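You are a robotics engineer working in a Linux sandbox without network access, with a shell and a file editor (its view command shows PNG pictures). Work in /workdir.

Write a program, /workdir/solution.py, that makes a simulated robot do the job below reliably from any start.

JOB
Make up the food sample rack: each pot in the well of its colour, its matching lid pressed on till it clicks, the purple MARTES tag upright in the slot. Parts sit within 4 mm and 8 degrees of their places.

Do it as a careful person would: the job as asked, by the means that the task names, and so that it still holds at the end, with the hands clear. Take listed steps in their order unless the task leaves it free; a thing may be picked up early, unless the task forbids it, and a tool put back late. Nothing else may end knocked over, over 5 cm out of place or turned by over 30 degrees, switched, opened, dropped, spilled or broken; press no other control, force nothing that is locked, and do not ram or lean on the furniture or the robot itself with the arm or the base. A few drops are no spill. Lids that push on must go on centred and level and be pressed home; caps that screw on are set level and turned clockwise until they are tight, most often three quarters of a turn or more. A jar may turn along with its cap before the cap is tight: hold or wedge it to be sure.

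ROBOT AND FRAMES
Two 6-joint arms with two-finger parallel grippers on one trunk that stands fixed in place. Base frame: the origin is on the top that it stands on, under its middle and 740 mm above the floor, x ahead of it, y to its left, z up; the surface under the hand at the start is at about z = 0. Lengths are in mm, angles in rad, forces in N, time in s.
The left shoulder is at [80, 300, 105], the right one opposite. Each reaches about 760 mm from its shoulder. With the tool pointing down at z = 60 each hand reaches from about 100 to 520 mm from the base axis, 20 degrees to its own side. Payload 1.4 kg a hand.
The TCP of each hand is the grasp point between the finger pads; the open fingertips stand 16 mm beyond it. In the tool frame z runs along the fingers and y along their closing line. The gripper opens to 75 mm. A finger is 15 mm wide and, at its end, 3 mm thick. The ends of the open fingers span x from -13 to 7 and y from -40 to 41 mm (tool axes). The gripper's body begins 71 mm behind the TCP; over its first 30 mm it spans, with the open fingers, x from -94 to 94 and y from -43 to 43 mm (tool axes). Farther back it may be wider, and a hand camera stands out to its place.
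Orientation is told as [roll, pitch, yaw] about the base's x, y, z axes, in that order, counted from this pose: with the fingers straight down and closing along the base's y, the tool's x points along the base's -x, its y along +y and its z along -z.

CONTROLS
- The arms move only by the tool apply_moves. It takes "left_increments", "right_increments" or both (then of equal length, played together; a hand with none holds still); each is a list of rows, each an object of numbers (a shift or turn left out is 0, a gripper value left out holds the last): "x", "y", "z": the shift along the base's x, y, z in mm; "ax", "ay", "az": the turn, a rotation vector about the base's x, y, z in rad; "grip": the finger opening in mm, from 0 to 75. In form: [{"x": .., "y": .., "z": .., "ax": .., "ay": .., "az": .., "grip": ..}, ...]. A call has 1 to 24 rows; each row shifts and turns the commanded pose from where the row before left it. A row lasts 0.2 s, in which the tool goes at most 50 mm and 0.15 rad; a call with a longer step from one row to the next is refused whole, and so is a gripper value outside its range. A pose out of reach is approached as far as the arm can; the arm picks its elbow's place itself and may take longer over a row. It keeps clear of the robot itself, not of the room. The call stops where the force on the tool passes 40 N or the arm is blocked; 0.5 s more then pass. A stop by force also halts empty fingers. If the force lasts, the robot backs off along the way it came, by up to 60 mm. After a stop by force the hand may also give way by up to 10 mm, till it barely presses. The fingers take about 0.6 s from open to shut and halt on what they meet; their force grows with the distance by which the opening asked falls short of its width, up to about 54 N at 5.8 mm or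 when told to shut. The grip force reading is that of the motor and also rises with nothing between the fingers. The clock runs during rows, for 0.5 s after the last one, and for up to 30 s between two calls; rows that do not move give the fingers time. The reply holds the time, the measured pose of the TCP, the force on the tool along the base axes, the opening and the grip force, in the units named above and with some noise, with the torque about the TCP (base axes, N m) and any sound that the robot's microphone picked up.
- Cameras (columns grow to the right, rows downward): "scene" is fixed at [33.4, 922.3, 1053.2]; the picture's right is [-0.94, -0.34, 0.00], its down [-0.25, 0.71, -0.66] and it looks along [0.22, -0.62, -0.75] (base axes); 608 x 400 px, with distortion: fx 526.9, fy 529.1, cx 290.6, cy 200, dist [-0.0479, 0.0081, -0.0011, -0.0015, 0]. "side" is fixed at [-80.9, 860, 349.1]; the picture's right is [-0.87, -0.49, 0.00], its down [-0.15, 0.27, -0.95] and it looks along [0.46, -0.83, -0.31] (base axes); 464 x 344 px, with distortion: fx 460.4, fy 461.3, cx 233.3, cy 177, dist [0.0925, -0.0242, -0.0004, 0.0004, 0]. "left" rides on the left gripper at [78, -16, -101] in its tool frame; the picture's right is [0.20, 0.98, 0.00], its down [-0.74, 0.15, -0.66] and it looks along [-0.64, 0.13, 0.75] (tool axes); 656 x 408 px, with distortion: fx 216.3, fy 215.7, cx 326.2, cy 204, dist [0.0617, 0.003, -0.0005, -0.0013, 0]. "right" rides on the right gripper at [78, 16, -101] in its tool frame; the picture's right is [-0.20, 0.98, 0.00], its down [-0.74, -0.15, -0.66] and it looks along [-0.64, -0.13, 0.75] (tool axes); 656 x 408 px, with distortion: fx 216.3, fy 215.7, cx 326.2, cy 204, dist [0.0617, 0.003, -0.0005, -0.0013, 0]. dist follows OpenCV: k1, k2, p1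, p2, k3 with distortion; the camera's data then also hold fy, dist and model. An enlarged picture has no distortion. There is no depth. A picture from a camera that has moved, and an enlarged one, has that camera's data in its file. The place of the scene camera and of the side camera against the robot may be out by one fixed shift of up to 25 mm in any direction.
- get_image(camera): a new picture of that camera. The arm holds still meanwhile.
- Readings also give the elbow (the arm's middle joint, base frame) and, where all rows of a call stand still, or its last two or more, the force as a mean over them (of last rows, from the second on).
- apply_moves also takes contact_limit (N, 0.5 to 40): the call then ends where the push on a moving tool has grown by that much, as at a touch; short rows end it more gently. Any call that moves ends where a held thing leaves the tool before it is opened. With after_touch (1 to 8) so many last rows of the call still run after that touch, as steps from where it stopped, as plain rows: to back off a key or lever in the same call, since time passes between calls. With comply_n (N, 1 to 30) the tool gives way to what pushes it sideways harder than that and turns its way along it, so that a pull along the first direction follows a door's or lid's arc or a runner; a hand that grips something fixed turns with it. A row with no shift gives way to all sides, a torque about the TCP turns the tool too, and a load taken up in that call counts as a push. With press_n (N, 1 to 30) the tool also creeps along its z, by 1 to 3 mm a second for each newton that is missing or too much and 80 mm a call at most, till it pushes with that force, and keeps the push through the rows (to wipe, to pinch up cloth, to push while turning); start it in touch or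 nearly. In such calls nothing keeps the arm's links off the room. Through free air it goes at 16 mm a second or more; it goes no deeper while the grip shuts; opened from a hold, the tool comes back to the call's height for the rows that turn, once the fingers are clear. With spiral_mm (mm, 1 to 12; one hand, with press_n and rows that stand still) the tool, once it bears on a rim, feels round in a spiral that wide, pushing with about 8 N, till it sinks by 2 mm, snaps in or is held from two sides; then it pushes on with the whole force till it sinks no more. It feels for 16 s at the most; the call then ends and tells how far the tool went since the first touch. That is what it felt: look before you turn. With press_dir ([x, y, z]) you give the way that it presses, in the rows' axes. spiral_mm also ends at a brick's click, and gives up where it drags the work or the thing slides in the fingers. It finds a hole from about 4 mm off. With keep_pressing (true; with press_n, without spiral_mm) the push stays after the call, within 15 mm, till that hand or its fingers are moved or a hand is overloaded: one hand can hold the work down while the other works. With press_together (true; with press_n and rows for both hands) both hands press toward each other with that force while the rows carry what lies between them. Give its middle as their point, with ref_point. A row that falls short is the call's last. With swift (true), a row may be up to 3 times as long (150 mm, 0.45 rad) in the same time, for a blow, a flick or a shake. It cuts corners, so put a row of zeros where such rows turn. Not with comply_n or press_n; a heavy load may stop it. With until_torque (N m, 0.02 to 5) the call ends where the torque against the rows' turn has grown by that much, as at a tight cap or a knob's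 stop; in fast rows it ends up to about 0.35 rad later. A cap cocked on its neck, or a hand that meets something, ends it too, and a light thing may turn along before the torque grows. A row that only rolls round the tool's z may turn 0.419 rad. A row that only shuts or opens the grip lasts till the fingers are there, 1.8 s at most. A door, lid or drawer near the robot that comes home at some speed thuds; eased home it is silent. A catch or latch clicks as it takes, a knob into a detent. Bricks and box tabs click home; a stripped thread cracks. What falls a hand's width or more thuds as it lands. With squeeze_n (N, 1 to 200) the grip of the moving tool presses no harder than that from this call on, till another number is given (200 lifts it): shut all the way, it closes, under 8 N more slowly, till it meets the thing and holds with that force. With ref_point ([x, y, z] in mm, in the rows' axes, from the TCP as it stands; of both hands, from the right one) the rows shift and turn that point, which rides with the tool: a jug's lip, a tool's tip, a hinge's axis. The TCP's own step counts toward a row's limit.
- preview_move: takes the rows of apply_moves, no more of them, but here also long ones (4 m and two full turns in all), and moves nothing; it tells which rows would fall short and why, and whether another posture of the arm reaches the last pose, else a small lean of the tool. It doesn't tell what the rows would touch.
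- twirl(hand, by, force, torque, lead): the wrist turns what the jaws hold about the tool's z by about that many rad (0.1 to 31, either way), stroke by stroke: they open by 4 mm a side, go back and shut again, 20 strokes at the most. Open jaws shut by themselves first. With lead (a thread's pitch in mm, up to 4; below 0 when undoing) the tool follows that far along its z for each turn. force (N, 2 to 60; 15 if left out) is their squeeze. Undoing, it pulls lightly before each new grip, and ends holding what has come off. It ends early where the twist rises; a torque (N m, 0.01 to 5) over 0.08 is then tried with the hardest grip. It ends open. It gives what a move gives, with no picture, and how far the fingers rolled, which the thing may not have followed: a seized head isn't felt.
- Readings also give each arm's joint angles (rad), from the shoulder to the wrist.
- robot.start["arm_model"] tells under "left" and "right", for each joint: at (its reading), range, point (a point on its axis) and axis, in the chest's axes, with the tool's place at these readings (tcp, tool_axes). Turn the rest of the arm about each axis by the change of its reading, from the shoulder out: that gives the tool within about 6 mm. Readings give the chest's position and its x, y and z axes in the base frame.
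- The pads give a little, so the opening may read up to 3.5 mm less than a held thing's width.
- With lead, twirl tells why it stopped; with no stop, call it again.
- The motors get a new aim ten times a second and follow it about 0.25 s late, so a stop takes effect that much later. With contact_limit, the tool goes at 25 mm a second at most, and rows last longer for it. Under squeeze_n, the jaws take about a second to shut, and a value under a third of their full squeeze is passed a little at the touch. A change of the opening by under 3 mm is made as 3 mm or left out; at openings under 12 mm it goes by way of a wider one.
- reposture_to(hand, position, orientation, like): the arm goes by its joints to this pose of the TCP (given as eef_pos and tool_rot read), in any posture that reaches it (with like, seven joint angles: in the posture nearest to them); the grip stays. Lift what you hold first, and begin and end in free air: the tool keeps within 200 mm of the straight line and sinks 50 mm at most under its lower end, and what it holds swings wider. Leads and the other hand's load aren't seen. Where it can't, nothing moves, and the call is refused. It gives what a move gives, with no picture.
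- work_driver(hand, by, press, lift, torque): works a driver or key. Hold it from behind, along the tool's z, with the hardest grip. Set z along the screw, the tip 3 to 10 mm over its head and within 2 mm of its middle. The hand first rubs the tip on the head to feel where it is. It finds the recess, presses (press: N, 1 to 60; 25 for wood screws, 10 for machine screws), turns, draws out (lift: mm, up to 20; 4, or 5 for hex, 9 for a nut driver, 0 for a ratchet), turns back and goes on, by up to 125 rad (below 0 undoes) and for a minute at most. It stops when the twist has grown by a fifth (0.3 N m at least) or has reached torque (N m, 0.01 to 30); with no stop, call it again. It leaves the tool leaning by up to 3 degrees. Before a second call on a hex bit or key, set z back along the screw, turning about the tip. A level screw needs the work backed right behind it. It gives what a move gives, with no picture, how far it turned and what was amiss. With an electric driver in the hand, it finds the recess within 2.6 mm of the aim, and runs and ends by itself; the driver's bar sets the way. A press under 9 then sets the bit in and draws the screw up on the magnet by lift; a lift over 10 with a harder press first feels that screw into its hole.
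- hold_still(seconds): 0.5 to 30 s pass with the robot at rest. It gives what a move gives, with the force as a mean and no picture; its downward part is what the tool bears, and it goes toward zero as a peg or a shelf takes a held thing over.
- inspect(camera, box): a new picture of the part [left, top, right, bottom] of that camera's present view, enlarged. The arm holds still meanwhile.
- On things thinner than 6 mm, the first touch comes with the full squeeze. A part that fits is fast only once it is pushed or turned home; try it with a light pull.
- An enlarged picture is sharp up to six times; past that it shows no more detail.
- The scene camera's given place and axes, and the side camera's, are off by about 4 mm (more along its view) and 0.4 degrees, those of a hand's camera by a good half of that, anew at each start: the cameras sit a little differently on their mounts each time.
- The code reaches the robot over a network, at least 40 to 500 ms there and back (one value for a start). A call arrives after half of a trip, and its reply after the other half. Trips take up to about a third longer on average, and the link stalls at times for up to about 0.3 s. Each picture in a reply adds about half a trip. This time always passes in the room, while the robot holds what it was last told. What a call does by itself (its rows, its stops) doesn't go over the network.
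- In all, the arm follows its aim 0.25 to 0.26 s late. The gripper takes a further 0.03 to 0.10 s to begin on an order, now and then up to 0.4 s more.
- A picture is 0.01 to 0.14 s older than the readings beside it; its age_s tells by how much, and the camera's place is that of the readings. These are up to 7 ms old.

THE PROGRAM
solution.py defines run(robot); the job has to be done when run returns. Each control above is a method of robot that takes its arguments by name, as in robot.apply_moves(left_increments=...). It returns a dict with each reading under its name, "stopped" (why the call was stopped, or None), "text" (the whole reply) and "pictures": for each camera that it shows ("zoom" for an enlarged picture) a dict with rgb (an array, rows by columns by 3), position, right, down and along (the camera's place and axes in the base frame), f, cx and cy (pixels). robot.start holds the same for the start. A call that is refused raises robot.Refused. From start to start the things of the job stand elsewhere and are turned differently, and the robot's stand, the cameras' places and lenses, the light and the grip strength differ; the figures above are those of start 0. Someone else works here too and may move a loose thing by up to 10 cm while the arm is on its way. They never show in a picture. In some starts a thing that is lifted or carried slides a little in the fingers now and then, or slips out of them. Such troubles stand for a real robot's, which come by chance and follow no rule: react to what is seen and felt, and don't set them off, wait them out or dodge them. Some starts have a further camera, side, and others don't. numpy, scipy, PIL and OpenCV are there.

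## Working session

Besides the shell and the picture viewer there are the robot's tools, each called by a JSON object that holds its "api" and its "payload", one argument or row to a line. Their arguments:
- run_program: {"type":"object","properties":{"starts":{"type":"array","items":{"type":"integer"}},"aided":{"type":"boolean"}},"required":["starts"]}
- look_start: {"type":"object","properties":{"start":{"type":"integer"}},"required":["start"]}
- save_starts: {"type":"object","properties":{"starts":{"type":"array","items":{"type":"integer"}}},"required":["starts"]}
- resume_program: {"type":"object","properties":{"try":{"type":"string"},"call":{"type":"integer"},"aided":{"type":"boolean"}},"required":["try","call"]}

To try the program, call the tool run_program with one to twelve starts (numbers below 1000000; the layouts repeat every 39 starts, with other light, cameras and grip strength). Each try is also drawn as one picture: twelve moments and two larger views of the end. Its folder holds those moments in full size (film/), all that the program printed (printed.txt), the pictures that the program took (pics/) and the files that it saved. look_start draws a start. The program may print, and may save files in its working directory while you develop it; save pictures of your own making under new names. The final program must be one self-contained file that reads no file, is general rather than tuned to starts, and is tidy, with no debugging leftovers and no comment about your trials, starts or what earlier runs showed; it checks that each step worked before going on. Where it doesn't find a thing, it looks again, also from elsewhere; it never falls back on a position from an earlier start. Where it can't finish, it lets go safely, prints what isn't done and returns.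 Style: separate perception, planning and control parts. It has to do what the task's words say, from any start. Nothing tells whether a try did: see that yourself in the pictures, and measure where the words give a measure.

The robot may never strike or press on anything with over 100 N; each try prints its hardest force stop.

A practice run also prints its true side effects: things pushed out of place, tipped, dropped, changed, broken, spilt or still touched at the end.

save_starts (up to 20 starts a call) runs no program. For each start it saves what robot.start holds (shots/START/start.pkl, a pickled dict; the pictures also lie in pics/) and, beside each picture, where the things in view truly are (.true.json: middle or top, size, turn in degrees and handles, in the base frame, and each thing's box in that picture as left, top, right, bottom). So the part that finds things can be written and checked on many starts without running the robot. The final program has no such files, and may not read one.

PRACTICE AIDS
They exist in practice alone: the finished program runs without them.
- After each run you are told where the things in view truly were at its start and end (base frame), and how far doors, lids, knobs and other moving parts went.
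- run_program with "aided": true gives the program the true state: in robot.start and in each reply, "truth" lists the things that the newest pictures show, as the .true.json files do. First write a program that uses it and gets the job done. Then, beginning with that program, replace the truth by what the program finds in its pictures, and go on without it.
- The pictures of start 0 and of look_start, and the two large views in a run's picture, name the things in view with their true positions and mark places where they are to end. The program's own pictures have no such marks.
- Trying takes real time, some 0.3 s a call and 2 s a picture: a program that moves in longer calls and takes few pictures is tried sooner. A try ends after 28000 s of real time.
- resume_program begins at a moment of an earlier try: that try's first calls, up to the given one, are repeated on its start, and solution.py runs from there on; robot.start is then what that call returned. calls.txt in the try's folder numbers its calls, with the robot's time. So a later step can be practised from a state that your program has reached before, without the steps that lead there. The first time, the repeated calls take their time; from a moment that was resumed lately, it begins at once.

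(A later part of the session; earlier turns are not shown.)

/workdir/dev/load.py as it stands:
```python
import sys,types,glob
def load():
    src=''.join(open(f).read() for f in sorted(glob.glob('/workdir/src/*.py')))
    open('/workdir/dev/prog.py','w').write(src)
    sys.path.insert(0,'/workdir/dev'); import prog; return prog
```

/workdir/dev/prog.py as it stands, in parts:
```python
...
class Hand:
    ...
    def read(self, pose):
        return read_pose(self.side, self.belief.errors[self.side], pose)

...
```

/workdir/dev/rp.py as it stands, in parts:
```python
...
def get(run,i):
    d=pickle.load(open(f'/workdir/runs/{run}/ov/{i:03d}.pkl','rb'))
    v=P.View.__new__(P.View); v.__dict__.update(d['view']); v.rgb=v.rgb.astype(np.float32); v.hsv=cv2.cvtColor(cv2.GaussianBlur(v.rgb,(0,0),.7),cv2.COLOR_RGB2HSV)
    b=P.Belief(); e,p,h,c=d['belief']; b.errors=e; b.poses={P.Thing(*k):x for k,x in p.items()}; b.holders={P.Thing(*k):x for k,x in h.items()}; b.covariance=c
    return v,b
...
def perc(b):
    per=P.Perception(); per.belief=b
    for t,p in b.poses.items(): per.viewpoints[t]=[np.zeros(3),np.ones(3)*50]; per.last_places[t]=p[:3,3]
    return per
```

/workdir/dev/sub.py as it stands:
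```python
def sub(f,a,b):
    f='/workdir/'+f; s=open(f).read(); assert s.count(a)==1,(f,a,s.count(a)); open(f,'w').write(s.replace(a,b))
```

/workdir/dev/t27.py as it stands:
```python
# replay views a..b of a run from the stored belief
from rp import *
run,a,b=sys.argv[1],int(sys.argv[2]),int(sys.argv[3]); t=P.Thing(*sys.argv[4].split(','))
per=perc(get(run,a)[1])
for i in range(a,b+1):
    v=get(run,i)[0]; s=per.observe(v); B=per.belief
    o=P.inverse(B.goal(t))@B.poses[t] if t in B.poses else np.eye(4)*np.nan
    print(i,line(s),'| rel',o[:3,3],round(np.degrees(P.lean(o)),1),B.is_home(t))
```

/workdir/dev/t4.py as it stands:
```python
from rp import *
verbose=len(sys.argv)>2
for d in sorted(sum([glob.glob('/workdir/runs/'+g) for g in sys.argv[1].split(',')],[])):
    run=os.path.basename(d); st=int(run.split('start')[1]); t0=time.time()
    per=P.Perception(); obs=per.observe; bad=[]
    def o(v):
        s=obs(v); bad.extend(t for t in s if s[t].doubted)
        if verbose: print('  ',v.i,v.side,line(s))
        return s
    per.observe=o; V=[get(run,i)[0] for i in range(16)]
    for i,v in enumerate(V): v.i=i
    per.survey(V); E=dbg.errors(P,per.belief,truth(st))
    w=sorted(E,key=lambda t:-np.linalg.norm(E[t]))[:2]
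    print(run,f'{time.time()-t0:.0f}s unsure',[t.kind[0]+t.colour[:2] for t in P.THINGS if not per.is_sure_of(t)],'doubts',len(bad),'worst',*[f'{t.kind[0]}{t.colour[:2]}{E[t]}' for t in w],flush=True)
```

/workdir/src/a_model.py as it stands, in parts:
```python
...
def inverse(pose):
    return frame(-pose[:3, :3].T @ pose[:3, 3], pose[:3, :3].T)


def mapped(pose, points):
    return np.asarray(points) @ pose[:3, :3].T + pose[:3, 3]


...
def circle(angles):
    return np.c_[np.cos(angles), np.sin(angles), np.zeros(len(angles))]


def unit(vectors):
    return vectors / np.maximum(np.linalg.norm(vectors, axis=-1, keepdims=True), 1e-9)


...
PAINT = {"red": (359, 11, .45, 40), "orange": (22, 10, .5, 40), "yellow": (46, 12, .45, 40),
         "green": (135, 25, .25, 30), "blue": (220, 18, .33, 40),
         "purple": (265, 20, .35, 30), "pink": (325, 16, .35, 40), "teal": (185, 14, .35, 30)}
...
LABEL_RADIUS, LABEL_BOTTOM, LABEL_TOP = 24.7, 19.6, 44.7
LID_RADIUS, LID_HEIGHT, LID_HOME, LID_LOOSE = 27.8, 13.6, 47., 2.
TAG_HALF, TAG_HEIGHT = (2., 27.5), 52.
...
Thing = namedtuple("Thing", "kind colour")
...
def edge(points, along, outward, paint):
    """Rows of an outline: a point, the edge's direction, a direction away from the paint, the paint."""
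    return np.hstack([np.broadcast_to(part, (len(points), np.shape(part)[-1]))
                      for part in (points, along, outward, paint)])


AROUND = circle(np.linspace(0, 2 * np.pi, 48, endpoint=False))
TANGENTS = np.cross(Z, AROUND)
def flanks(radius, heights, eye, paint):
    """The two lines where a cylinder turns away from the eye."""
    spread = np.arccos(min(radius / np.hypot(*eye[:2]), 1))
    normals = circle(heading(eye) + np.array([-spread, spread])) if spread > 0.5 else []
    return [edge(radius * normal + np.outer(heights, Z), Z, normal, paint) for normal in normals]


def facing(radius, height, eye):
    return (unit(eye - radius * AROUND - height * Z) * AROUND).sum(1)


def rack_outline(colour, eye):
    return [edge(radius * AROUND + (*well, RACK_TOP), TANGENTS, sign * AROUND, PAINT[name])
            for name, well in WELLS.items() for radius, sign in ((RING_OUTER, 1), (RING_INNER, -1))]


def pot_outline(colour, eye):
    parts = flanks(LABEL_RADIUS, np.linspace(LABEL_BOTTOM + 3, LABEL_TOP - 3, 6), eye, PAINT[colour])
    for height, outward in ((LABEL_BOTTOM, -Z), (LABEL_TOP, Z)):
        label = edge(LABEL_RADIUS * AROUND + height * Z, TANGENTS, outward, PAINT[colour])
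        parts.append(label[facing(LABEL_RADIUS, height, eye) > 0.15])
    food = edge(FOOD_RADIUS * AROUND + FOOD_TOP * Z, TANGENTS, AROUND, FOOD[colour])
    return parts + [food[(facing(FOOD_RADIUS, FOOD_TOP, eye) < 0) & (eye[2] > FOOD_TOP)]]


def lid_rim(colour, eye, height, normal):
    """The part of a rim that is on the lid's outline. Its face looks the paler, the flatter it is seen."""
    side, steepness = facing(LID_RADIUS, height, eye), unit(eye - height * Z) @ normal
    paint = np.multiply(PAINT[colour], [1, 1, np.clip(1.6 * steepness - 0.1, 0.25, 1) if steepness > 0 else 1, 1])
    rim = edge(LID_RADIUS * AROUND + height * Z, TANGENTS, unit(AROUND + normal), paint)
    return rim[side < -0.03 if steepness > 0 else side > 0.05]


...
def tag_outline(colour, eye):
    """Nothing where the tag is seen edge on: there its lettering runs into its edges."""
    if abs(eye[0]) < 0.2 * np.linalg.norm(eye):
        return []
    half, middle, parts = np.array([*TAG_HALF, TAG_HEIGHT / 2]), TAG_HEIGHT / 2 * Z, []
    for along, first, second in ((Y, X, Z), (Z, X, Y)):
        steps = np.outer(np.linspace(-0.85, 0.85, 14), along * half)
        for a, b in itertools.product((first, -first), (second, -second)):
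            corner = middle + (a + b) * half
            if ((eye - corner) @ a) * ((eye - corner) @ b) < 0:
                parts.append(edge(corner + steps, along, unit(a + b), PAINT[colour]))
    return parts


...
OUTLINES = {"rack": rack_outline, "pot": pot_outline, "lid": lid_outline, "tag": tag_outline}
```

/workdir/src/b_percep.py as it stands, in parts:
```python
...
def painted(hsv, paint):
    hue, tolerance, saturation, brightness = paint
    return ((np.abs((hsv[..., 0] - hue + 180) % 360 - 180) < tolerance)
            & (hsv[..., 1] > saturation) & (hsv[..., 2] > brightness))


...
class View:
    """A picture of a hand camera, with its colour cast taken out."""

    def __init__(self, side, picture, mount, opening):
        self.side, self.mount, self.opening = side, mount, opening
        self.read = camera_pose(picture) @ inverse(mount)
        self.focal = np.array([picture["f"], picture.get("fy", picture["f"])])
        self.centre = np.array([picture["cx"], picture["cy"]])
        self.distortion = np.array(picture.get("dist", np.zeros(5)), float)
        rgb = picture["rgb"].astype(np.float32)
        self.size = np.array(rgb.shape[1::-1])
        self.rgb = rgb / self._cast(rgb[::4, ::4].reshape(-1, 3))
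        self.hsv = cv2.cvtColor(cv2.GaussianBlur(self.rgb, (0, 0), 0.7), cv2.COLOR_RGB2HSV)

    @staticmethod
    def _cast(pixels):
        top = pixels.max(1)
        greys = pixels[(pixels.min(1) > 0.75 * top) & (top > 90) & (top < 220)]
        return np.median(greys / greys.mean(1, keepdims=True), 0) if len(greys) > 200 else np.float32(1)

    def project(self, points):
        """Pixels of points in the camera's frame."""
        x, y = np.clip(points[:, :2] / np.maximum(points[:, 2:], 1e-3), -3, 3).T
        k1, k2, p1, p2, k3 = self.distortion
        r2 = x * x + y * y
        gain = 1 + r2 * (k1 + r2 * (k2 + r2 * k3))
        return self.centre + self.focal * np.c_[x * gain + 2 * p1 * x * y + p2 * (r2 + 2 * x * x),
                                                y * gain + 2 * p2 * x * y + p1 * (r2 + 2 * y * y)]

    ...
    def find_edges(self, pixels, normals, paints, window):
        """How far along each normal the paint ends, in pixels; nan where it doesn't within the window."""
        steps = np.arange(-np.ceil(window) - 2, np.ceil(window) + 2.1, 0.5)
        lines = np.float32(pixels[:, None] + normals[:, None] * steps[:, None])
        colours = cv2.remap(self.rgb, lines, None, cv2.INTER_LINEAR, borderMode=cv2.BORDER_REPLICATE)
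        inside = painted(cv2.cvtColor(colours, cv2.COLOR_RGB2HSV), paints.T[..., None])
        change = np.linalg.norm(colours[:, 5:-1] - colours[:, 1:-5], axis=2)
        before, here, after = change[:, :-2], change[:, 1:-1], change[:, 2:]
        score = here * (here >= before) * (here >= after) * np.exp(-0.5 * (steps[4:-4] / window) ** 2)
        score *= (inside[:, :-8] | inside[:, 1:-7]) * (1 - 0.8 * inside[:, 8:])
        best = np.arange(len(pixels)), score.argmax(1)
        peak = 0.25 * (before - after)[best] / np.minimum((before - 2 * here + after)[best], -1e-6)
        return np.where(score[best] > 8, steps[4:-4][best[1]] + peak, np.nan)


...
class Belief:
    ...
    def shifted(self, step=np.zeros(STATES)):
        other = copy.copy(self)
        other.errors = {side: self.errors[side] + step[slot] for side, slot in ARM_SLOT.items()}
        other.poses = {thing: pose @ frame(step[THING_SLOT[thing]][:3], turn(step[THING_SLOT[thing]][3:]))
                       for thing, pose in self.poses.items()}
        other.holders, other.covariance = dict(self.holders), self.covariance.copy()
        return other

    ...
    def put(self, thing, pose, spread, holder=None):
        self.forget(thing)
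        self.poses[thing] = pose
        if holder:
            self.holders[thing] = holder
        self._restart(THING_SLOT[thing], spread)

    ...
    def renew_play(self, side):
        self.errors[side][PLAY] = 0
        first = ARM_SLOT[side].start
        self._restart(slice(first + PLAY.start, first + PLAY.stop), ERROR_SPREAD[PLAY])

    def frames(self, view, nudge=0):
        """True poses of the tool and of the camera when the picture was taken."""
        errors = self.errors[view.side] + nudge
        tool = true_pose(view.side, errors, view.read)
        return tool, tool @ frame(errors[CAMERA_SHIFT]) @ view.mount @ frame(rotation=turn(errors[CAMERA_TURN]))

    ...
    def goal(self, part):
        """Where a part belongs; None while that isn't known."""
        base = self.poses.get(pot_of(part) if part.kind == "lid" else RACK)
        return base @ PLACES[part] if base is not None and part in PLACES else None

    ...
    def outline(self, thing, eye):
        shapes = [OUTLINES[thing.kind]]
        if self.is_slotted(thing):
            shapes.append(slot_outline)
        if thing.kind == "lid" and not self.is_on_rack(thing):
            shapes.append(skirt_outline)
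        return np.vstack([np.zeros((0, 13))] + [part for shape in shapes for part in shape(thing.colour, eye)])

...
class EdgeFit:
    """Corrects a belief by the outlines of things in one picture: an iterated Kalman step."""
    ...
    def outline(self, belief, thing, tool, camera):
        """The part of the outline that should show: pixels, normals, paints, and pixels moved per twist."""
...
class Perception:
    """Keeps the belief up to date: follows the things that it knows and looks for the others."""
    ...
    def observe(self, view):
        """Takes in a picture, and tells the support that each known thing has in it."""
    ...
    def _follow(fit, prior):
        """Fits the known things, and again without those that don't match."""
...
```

```bash
cd /workdir/dev; cat > t28.py <<'E'
from rp import *
tiles=[]
for run,i in [('024_start133',87),('024_start142',121),('024_start142',122),('024_start142',123),('024_start142',124),('024_start142',125)]:
    v,b=get(run,i); t=P.TAG; b.put(t,b.goal(t),P.SET_DOWN); b.renew_play(v.side); fit=P.EdgeFit(v,b)
    b2,s=fit.run(b,[P.RACK,t]); tool,cam=b2.frames(v); px,n,pa,lev,sh=fit.outline(b2,t,tool,cam)
    if not len(px): continue
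    m=v.find_edges(px,n,pa,2.5); c=px.mean(0).astype(int); k=6; h=42
    im=cv2.getRectSubPix(np.uint8(v.rgb.clip(0,255))[...,::-1].copy(),(2*h,2*h-20),tuple(map(float,c))); im=cv2.resize(im,None,fx=k,fy=k,interpolation=cv2.INTER_CUBIC)
    for p,e in zip(px,m):
        q=((p-c+[h,h-10])*k).astype(int); cv2.circle(im,tuple(map(int,q)),2,(0,255,0) if abs(e)<1 else (0,0,255) if np.isfinite(e) else (0,255,255),-1)
    cv2.putText(im,f'{i} {s[t].matched:.2f} eye {P.unit(P.mapped(P.inverse(b2.poses[t]),cam[:3,3])).round(2)*10}',(4,18),0,.6,(255,255,255),2); tiles.append(im)
while len(tiles)%3: tiles.append(tiles[0]*0)
cv2.imwrite('m1.png',np.vstack([np.hstack(tiles[i:i+3]) for i in range(0,len(tiles),3)]))
E
python3 t28.py
```

```text
(no output)
```

View /workdir/dev/m1.png

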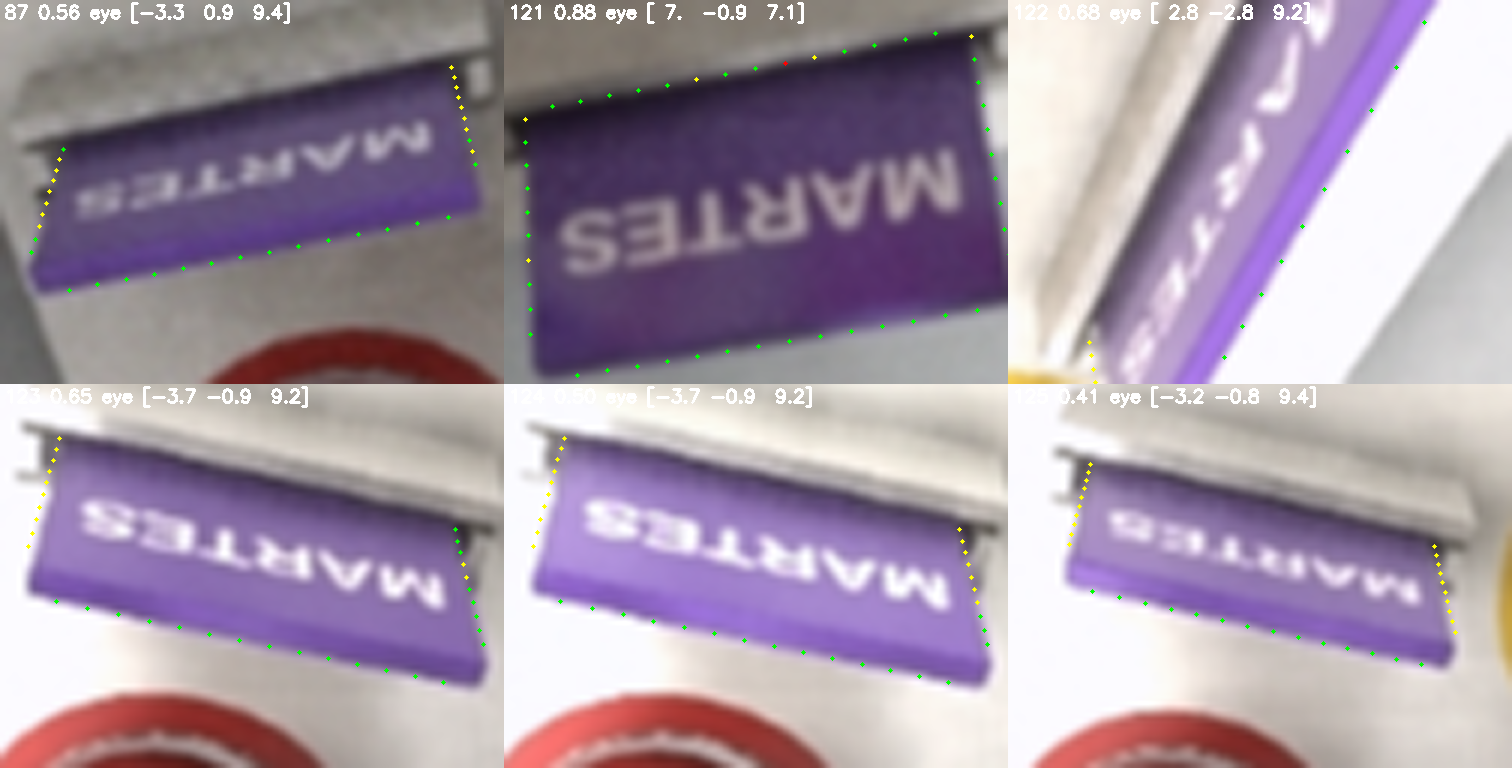

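```bash
cd /workdir/dev; python3 - <<'E'
from sub import sub
sub('src/a_model.py','''    """The part of a rim that is on the lid's outline. Its face looks the paler, the flatter it is seen."""
    side, steepness = facing(LID_RADIUS, height, eye), unit(eye - height * Z) @ normal
    paint = np.multiply(PAINT[colour], [1, 1, np.clip(1.6 * steepness - 0.1, 0.25, 1) if steepness > 0 else 1, 1])
''','''    """The part of a rim that is on the lid's outline."""
    side, steepness = facing(LID_RADIUS, height, eye), unit(eye - height * Z) @ normal
    paint = with_sheen(colour, steepness) if steepness > 0 else PAINT[colour]
''')
sub('src/a_model.py','''def rack_outline(''','''def with_sheen(colour, steepness):
    """The paint of a flat face, which looks the paler, the less steeply it is seen."""
    return np.multiply(PAINT[colour], [1, 1, np.clip(1.6 * steepness - 0.1, 0.25, 1), 1])


def rack_outline(''')
sub('src/a_model.py','''    if abs(eye[0]) < 0.2 * np.linalg.norm(eye):
        return []
    half, middle, parts = np.array([*TAG_HALF, TAG_HEIGHT / 2]), TAG_HEIGHT / 2 * Z, []
''','''    half, middle, parts = np.array([*TAG_HALF, TAG_HEIGHT / 2]), TAG_HEIGHT / 2 * Z, []
    steepness = abs(unit(eye - middle)[0])
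    if steepness < 0.2:
        return []
''')
sub('src/a_model.py','unit(a + b), PAINT[colour]))','unit(a + b), with_sheen(colour, steepness)))')
E
python3 t27.py 024_start133 86 88 tag,purple;python3 t27.py 024_start133 87 88 tag,purple; python3 t27.py 024_start142 121 125 tag,purple; python3 t27.py 024_start142 123 124 tag,purple
cat > t29.py <<'E'
# support of the tag at its true (home) pose against the angle of view, over the views after it was put in
from rp import *
R=[]
for d in sorted(sum([glob.glob('/workdir/runs/'+g) for g in sys.argv[1].split(',')],[])):
    run=os.path.basename(d); n=len(glob.glob(d+'/ov/*.pkl'))
    for i in list(range(max(n-4,16),n))+list(range(8,24,2)):
        v,b=get(run,i); b.renew_play(v.side); fit=P.EdgeFit(v,b); T=[t for t in b.poses if t.kind=='tag' and t not in b.holders]
        b2,s=fit.run(b,[t for t in b.poses if t.kind in('tag','rack') and t not in b.holders]); cam=b2.frames(v)[1]
        for t in T:
            e=P.mapped(P.inverse(b2.poses[t]),cam[:3,3])-26*P.Z
            if s[t].in_view: R.append((abs(P.unit(e)[0]),s[t].matched))
R=np.array(R)
for a,c in zip([0,.2,.3,.4,.5,.7],[.2,.3,.4,.5,.7,1.01]):
    m=R[(R[:,0]>=a)&(R[:,0]<c),1]
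    if len(m): print(a,len(m),np.percentile(m,[0,5,25,50])*100)
E
python3 t29.py '024_*,021_*'; f=../runs/024_start142/log.txt; n=$(grep -n "===== the blue pot" $f | head -1 | cut -d: -f1); sed -n "$n,\$p" $f | grep -E "^ v|=====|Setback|TRUTH" | sed -E 's/play.*//' | cut -c1-110 | head -24
```

```text
86 rwh:95 por:87 pbl:84 pre:94 pgr:74 lor:100 lre:84 lgr:100 lye:97 | rel [ 0.   0.1 -0.5] 0.0 True
87 rwh:92 por:79 pre:89 pgr:90 pye:100 lor:100 lre:100 lgr:88 lye:97 tpu:85 | rel [-0.   0.1 -0.5] 0.1 True
88 rwh:91 por:72 pre:95 pgr:82 pye:100 lor:100 lre:100 lgr:87 lye:97 tpu:94 | rel [ 0.1  0.1 -0.6] 0.1 True
87 rwh:92 por:79 pre:89 pgr:90 pye:100 lor:100 lre:100 lgr:88 lye:97 tpu:88 | rel [-0.1  0.1 -0.2] 0.2 True
88 rwh:91 por:72 pre:95 pgr:82 pye:100 lor:100 lre:100 lgr:87 lye:100 tpu:94 | rel [ 0.1  0.1 -0.4] 0.3 True
121 rwh:94 pgr:65 pye:81 lbl:89 lre:100 lgr:97 lye:97 tpu:88 | rel [-0.7 -0.4 -0.4] 0.2 True
122 rwh:94 pbl:95 pgr:64 pye:100 lor:100 lbl:94 lre:88 lgr:92 lye:100 tpu:85 tpi:98 tte:92 | rel [-0.4 -0.4 -0.1] 0.5 True
123 rwh:87 por:76 pre:82 pgr:76 pye:94 lor:100 lre:100 lgr:94 lye:100 tpu:88 tpi:94 tte:94 | rel [-0.6 -0.3 -0.3] 0.5 True
124 rwh:88 por:76 pre:86 pgr:71 pye:89 lor:19! lre:100 lgr:94 lye:100 tpu:94 tpi:90 tte:94 | rel [-0.6 -0.2 -0.4] 0.5 True
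125 rwh:90 por:84 pbl:94 pre:89 pgr:86 pye:94 lor:100 lbl:100 lre:100 lgr:97 lye:94 tpu:88 tpi:98 tte:92 | rel [-0.7 -0.2 -0.4] 0.4 True
123 rwh:87 por:76 pre:86 pgr:76 pye:88 lor:100 lre:100 lgr:94 lye:100 tpu:79 tpi:94 tte:94 | rel [ 2.4  0.2 -0.3] 3.0 True
124 rwh:89 por:76 pre:86 pgr:71 pye:89 lor:12! lre:100 lgr:94 lye:100 tpu:85 tpi:90 tte:94 | rel [ 2.   0.2 -0.3] 2.6 True
0.2 10 [68.8 72.8 80.1 86.7]
0.3 15 [14.3 56.8 80.9 91.3]
0.4 20 [82.2 85.3 92.7 95.1]
0.5 87 [56.2 69.  89.6 93.8]
0.7 176 [17.6 75.6 89.6 94.7]
===== the blue pot
 v23 l rwh:98 por:84 pgr:86 lbl:90 lgr:100 lye:96 tpi:98 tte:83  
 v24 r rwh:100 por:73 pre:79 pgr:90 pye:91 lbl:98 lre:94 lye:100 tpu:92 tte:88  
 v25 r rwh:96 por:65 pre:50! pgr:79 lbl:98 lgr:98 lye:95 tpu:92 tpi:85  
 v26 r rwh:72 por:79 pbl:82 lor:96 lbl:98 lre:100 lgr:100  
 v27 r rwh:98 pbl:71 pgr:83 pye:79 lor:100 lre:100  
 v28 l rwh:62 por:82 pbl:46! pgr:73 tpi:100 tte:83  
 v29 l rwh:60 por:82 pbl:41! pgr:73 tpi:96 tte:83  
Setback: the blue pot isn't where it was.
 v30 l rwh:97 por:82 pbl:69 pgr:72 pye:78 tpu:100 tpi:98 tte:93  
===== the blue pot
 v31 l rwh:61 por:83 pbl:47! pgr:74 tpi:100 tte:81  
 v32 l rwh:62 por:83 pbl:54! pgr:74 tpi:98 tte:86  
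Setback: the blue pot isn't where it was.
 v33 l rwh:67 por:88 pbl:38! pgr:73 pye:69 tpu:96 tpi:94 tte:86  
 v34 l rwh:67 por:88 pbl:38! pgr:73 pye:73 tpu:96 tpi:94 tte:82  
===== the blue pot
 v35 r rwh:96 pbl:84 pgr:84 lor:100 lre:100  
 v36 l rwh:61 por:84 pbl:44! pgr:56 tpi:100 tte:84  
 v37 l rwh:59 por:85 pbl:39! pgr:67 pye:73 tpi:98 tte:88  
Setback: the blue pot isn't where it was.
 v38 l rwh:97 por:89 pbl:48! pgr:73 pye:83 tpu:100 tpi:96 tte:97  
 v39 l rwh:97 por:87 pbl:43! pgr:73 pye:87 tpu:95 tpi:96 tte:97  
===== the blue pot
```

```bash
cd /workdir/dev; cat > zoomt.py <<'E'
# zoomt.py run:idx:kind,colour ... : the outline of a thing after the fit, enlarged
from rp import *
tiles=[]
for a in sys.argv[1:]:
    run,i,t=a.split(':'); t=P.Thing(*t.split(',')); v,b=get(run,int(i)); per=perc(b); s=per.observe(v); b2=per.belief; fit=P.EdgeFit(v,b2)
    tool,cam=b2.frames(v); px,n,pa,lev,sh=fit.outline(b2,t,tool,cam)
    if not len(px): continue
    m=v.find_edges(px,n,pa,2.5); c=((px.max(0)+px.min(0))/2).astype(int); h=int(np.ptp(px,axis=0).max()/2+12); k=190/h
    im=cv2.getRectSubPix(np.uint8(v.rgb.clip(0,255))[...,::-1].copy(),(2*h+1,2*h+1),tuple(map(float,c))); im=cv2.resize(im,(380,380),interpolation=cv2.INTER_CUBIC); k=380/(2*h+1)
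    for p,e in zip(px,m):
        q=((p-c+h+.5)*k).astype(int); cv2.circle(im,tuple(map(int,q)),2,(0,200,0) if abs(e)<1 else (0,0,255) if np.isfinite(e) else (255,0,255),-1)
    cv2.putText(im,f'{run[-3:]} {i} {s[t].matched:.2f} n{len(px)}',(4,18),0,.6,(0,0,0),2); tiles.append(im)
while len(tiles)%4: tiles.append(tiles[0]*0)
cv2.imwrite('m1.png',np.vstack([np.hstack(tiles[i:i+4]) for i in range(0,len(tiles),4)]))
E
r=024_start142; python3 zoomt.py $r:28:pot,blue $r:33:pot,blue $r:38:pot,blue $r:30:pot,blue $r:28:rack,white $r:124:lid,orange $r:25:pot,red $r:36:pot,green
```

```text
(no output)
```

View /workdir/dev/m1.png

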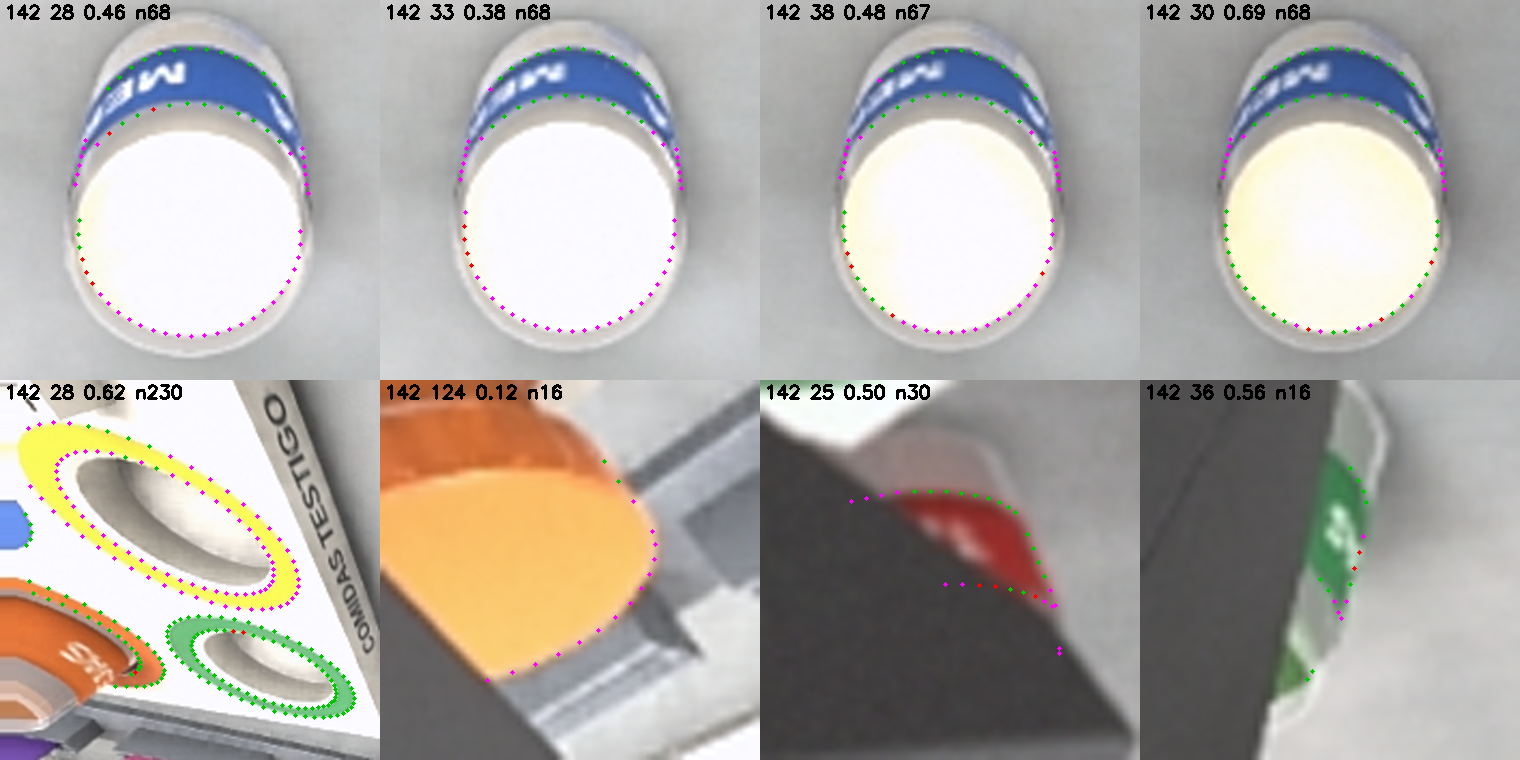

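```bash
cd /workdir/dev; cp -r ../src src_024; python3 - <<'E'
from sub import sub
sub('src/b_percep.py','''        self.rgb = rgb / self._cast(rgb[::4, ::4].reshape(-1, 3))
        self.hsv = cv2.cvtColor(cv2.GaussianBlur(self.rgb, (0, 0), 0.7), cv2.COLOR_RGB2HSV)
''','''        self.cast = self._cast(rgb[::4, ::4].reshape(-1, 3))
        self.rgb = rgb / self.cast
        self.hsv = self.shades(cv2.GaussianBlur(self.rgb, (0, 0), 0.7))
''')
sub('src/b_percep.py','''    def project(self, points):''','''    def shades(self, rgb):
        """Hue, saturation and brightness, with red and green restored where the picture is burnt out."""
        return cv2.cvtColor(rgb + self.RESTORE * np.maximum(rgb - self.BURNT / self.cast, 0), cv2.COLOR_RGB2HSV)

    def project(self, points):''')
sub('src/b_percep.py','painted(cv2.cvtColor(colours, cv2.COLOR_RGB2HSV), paints','painted(self.shades(colours), paints')
sub('src/b_percep.py','''colour cast taken out."""
''','''colour cast taken out."""

    BURNT, RESTORE = 235, np.float32([3, 1.6, 0])
''')
s=open('rp.py').read()
s=s.replace("v.hsv=cv2.cvtColor(cv2.GaussianBlur(v.rgb,(0,0),.7),cv2.COLOR_RGB2HSV)","top=v.rgb.max((0,1)); v.cast=d['view'].get('cast',np.float32(np.where(top>235,255/top,1))); v.hsv=v.shades(cv2.GaussianBlur(v.rgb,(0,0),.7))")
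open('rp.py','w').write(s)
E
cat > t30.py <<'E'
from rp import *
from multiprocessing import Pool
def one(a):
    run,i=a; out=[]
    v,b=get(run,i); burnt=(v.rgb[...,0]*v.cast[0]>245).mean()
    if burnt<0.04 or i%2: return burnt,run,[]
    for R in ([0,0,0],[3,1.6,0],[2,1.2,0]):
        P.View.RESTORE=np.float32(R); b1=b.shifted(); b1.renew_play(v.side)
        out.append(P.Perception._follow(P.EdgeFit(v,b1),b1)[1])
    return burnt,run,[(t.kind[0]+t.colour[:2],*[o[t].matched for o in out]) for t in P.THINGS if all(o[t].points>=24 for o in out)]
if __name__=='__main__':
    A=[(os.path.basename(d),i) for d in sorted(glob.glob('/workdir/runs/02[14]_*')) for i in range(16,len(glob.glob(d+'/ov/*.pkl')),2)]
    with Pool(2) as p: R=p.map(one,A,20)
    print('burnt share',np.percentile([r[0] for r in R],[50,75,90,99])*100,'views',sum(bool(r[2]) for r in R),'of',len(R))
    S=[x for r in R for x in r[2]]
    for k in sorted({x[0] for x in S}):
        m=np.array([x[1:] for x in S if x[0]==k]); print(k,len(m),'mean',m.mean(0)*100,'<.7',(m<.7).sum(0),'<.55',(m<.55).sum(0))
E
time python3 t30.py
```

```text
burnt share [ 0.3  3.7  8.4 31.4] views 246 of 1070
lbl 92 mean [96.6 96.6 96.6] <.7 [0 0 0] <.55 [0 0 0]
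lgr 102 mean [95.7 95.7 95.7] <.7 [0 0 0] <.55 [0 0 0]
lor 90 mean [96.5 96.7 96.7] <.7 [0 0 0] <.55 [0 0 0]
lre 76 mean [97.9 98.  97.9] <.7 [0 0 0] <.55 [0 0 0]
lye 83 mean [95.2 94.8 96.3] <.7 [2 0 0] <.55 [2 0 0]
pbl 100 mean [75.4 78.1 79.3] <.7 [24 18 14] <.55 [11  4  4]
pgr 98 mean [80.  80.1 80. ] <.7 [9 9 9] <.55 [0 0 0]
por 95 mean [82.5 82.4 82.4] <.7 [2 2 2] <.55 [0 0 0]
pre 96 mean [80.7 80.8 80.6] <.7 [7 6 7] <.55 [1 1 1]
pye 134 mean [86.3 83.3 86.5] <.7 [ 5 16  5] <.55 [1 5 0]
rwh 196 mean [91.8 93.1 93.1] <.7 [8 3 3] <.55 [1 1 1]
tpi 116 mean [92.7 92.8 92.8] <.7 [3 3 3] <.55 [1 1 1]
tpu 107 mean [93.3 93.3 93.3] <.7 [2 2 2] <.55 [2 2 2]
tte 123 mean [91.5 91.5 91.5] <.7 [4 4 4] <.55 [1 1 1]
real	0m51.102s
user	1m32.366s
sys	0m5.284s
```

```bash
cd /workdir/dev; sed -i 's/np.float32(\[3, 1.6, 0\])/np.float32([2, 1.2, 0])/' ../src/b_percep.py; cat > t31.py <<'E'
from rp import *
from multiprocessing import Pool
base=P.pot_outline
def variant(sheen,flat,lim):
    def f(colour,eye):
        steep=P.unit(eye-32*P.Z)[2]
        parts=P.flanks(P.LABEL_RADIUS,np.linspace(P.LABEL_BOTTOM+3,P.LABEL_TOP-3,6),eye,np.multiply(P.PAINT[colour],[1,1,flat,1])) if steep<lim else []
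        for h,o in((P.LABEL_BOTTOM,-P.Z),(P.LABEL_TOP,P.Z)):
            l=P.edge(P.LABEL_RADIUS*P.AROUND+h*P.Z,P.TANGENTS,o,P.PAINT[colour]); fa=P.facing(P.LABEL_RADIUS,h,eye)
            if sheen: l[:,11]*=np.clip(1.6*fa+sheen,.25,1)
            parts.append(l[fa>.15])
        return parts+base(colour,eye)[-1:]
    return f
V=[base,variant(0,.5,1),variant(.2,.5,1),variant(0,1,.8),variant(.2,.5,.8)]
def one(a):
    run,i=a; out=[]; v,b=get(run,i)
    for f in V:
        P.OUTLINES['pot']=f; b1=b.shifted(); b1.renew_play(v.side)
        out.append(P.Perception._follow(P.EdgeFit(v,b1),b1)[1])
    return [(t.kind[0]+t.colour[:2],run,i,*[o[t].matched for o in out]) for t in P.POTS if all(o[t].points>=24 for o in out)]
if __name__=='__main__':
    A=[(os.path.basename(d),i) for d in sorted(glob.glob('/workdir/runs/02[14]_*')) for i in range(16,60,2)]
    with Pool(2) as p: R=p.map(one,A,20)
    S=[x for r in R for x in r]
    for k in sorted({x[0] for x in S}):
        m=np.array([x[3:] for x in S if x[0]==k]); print(k,len(m),'mean',m.mean(0)*100,'<.7',(m<.7).sum(0),'<.55',(m<.55).sum(0))
    print(' '.join(f'{x[1]}:{x[2]}:{x[0]}' for x in S if x[3]<.55))
E
time python3 t31.py
```

```text
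pbl 269 mean [80.1 82.8 84.1 83.3 86.7] <.7 [26 19 15 17  9] <.55 [6 2 1 6 1]
pgr 237 mean [82.6 85.5 86.2 84.8 87.8] <.7 [14 10 11 14  9] <.55 [2 2 2 2 2]
por 268 mean [81.3 85.  85.9 84.9 88.6] <.7 [15 13  9 14  9] <.55 [3 3 2 3 2]
pre 238 mean [81.6 85.5 86.8 83.3 87.9] <.7 [11  9  9 11  9] <.55 [4 3 3 4 3]
pye 266 mean [88.6 90.2 90.6 90.2 91.9] <.7 [5 4 3 4 3] <.55 [3 3 3 3 3]
021_start111:26:pbl 021_start111:36:pgr 021_start112:50:por 021_start113:20:por 021_start114:36:pgr 021_start117:36:pre 021_start117:38:pre 021_start141:38:por 021_start141:42:pye 021_start141:44:pye 021_start141:46:pye 021_start148:40:pre 024_start136:28:pbl 024_start136:52:pre 024_start137:26:pbl 024_start137:28:pbl 024_start137:30:pbl 024_start144:20:pbl
real	2m20.035s
user	4m30.663s
sys	0m2.456s
```

```bash
cd /workdir/dev; python3 - <<'E'
from sub import sub
sub('src/a_model.py','''    """The paint of a flat face, which looks the paler, the less steeply it is seen."""
    return np.multiply(PAINT[colour], [1, 1, np.clip(1.6 * steepness - 0.1, 0.25, 1), 1])
''','''    """The paint of a face, which looks the paler, the less steeply it is seen."""
    fading = np.clip(0.1 - 1.6 * steepness, -1, -0.25) + 1
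    return PAINT[colour] * (1 - np.multiply.outer(fading, [0, 0, 1, 0]))
'''.replace('np.clip(0.1 - 1.6 * steepness, -1, -0.25) + 1','np.clip(1.1 - 1.6 * steepness, 0, 0.75)'))
sub('src/a_model.py','''    parts = flanks(LABEL_RADIUS, np.linspace(LABEL_BOTTOM + 3, LABEL_TOP - 3, 6), eye, PAINT[colour])
    for height, outward in ((LABEL_BOTTOM, -Z), (LABEL_TOP, Z)):
        label = edge(LABEL_RADIUS * AROUND + height * Z, TANGENTS, outward, PAINT[colour])
        parts.append(label[facing(LABEL_RADIUS, height, eye) > 0.15])
''','''    parts = []
    if unit(eye - LABEL_TOP * Z)[2] < 0.78:
        parts += flanks(LABEL_RADIUS, np.linspace(LABEL_BOTTOM + 3, LABEL_TOP - 3, 6), eye, with_sheen(colour, 0.4))
    for height, outward in ((LABEL_BOTTOM, -Z), (LABEL_TOP, Z)):
        steepness = facing(LABEL_RADIUS, height, eye)
        label = edge(LABEL_RADIUS * AROUND + height * Z, TANGENTS, outward, with_sheen(colour, steepness + 0.15))
        parts.append(label[steepness > 0.15])
''')
E
(for p in '021_*' '024_*'; do python3 t4.py "$p" & done; wait) | sort | sed -E 's/_start//; s/ +/ /g' | cut -c1-100; python3 zoomt.py 021_start141:42:pot,yellow 021_start141:46:pot,yellow 024_start137:26:pot,blue 024_start137:30:pot,blue 021_start117:36:pot,red 021_start111:36:pot,green 021_start112:50:pot,orange 024_start144:20:pot,blue
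```

```text
024133 4s unsure [] doubts 1 worst lor[-4.4 -1.5 -0.5] pye[ 3.1 -2. 0.1]
024134 4s unsure [] doubts 0 worst lbl[-1.8 -0.6 -0.3] lor[-1.8 -0.1 0. ]
024135 3s unsure [] doubts 0 worst lgr[-3.6 -3.8 0.1] lre[-3.9 -2.5 0.1]
024136 4s unsure ['lbl'] doubts 1 worst lgr[ 1.1 -1.5 -0.7] pre[ 1.3 0.8 -0.2]
024137 4s unsure [] doubts 1 worst lye[-1.4 -4.1 -0.6] lbl[-3.3 -2.1 -0.4]
024138 4s unsure [] doubts 0 worst lre[-1.9 -2.6 -0.5] pye[ 2.9 -0.6 -0.1]
024139 4s unsure [] doubts 1 worst lye[-0.5 -2.4 -1.4] lbl[-1.7 -1.9 -1.1]
024140 5s unsure [] doubts 1 worst lbl[ 2.6 -2.2 -1.4] lye[ 0.4 -3.4 -1.1]
024142 4s unsure [] doubts 1 worst lgr[ 3.2 0.4 -0.8] por[-0.1 3.1 0.3]
024143 3s unsure [] doubts 1 worst lre[-0.8 -2. -0.4] pye[1.3 0.5 0. ]
024144 4s unsure [] doubts 1 worst pye[-1.6 2.9 0.2] pgr[-2.7 2. -0.1]
024145 4s unsure [] doubts 1 worst lre[-3.4 -0.7 -0.3] lgr[-2.8 -1.6 -0.2]Traceback (most recent call last):
  File "/workdir/dev/t4.py", line 5, in <module>
    per=P.Perception(); obs=per.observe; bad=[]
        ^^^^^^^^^^^^
AttributeError: module 'prog' has no attribute 'Perception'
```

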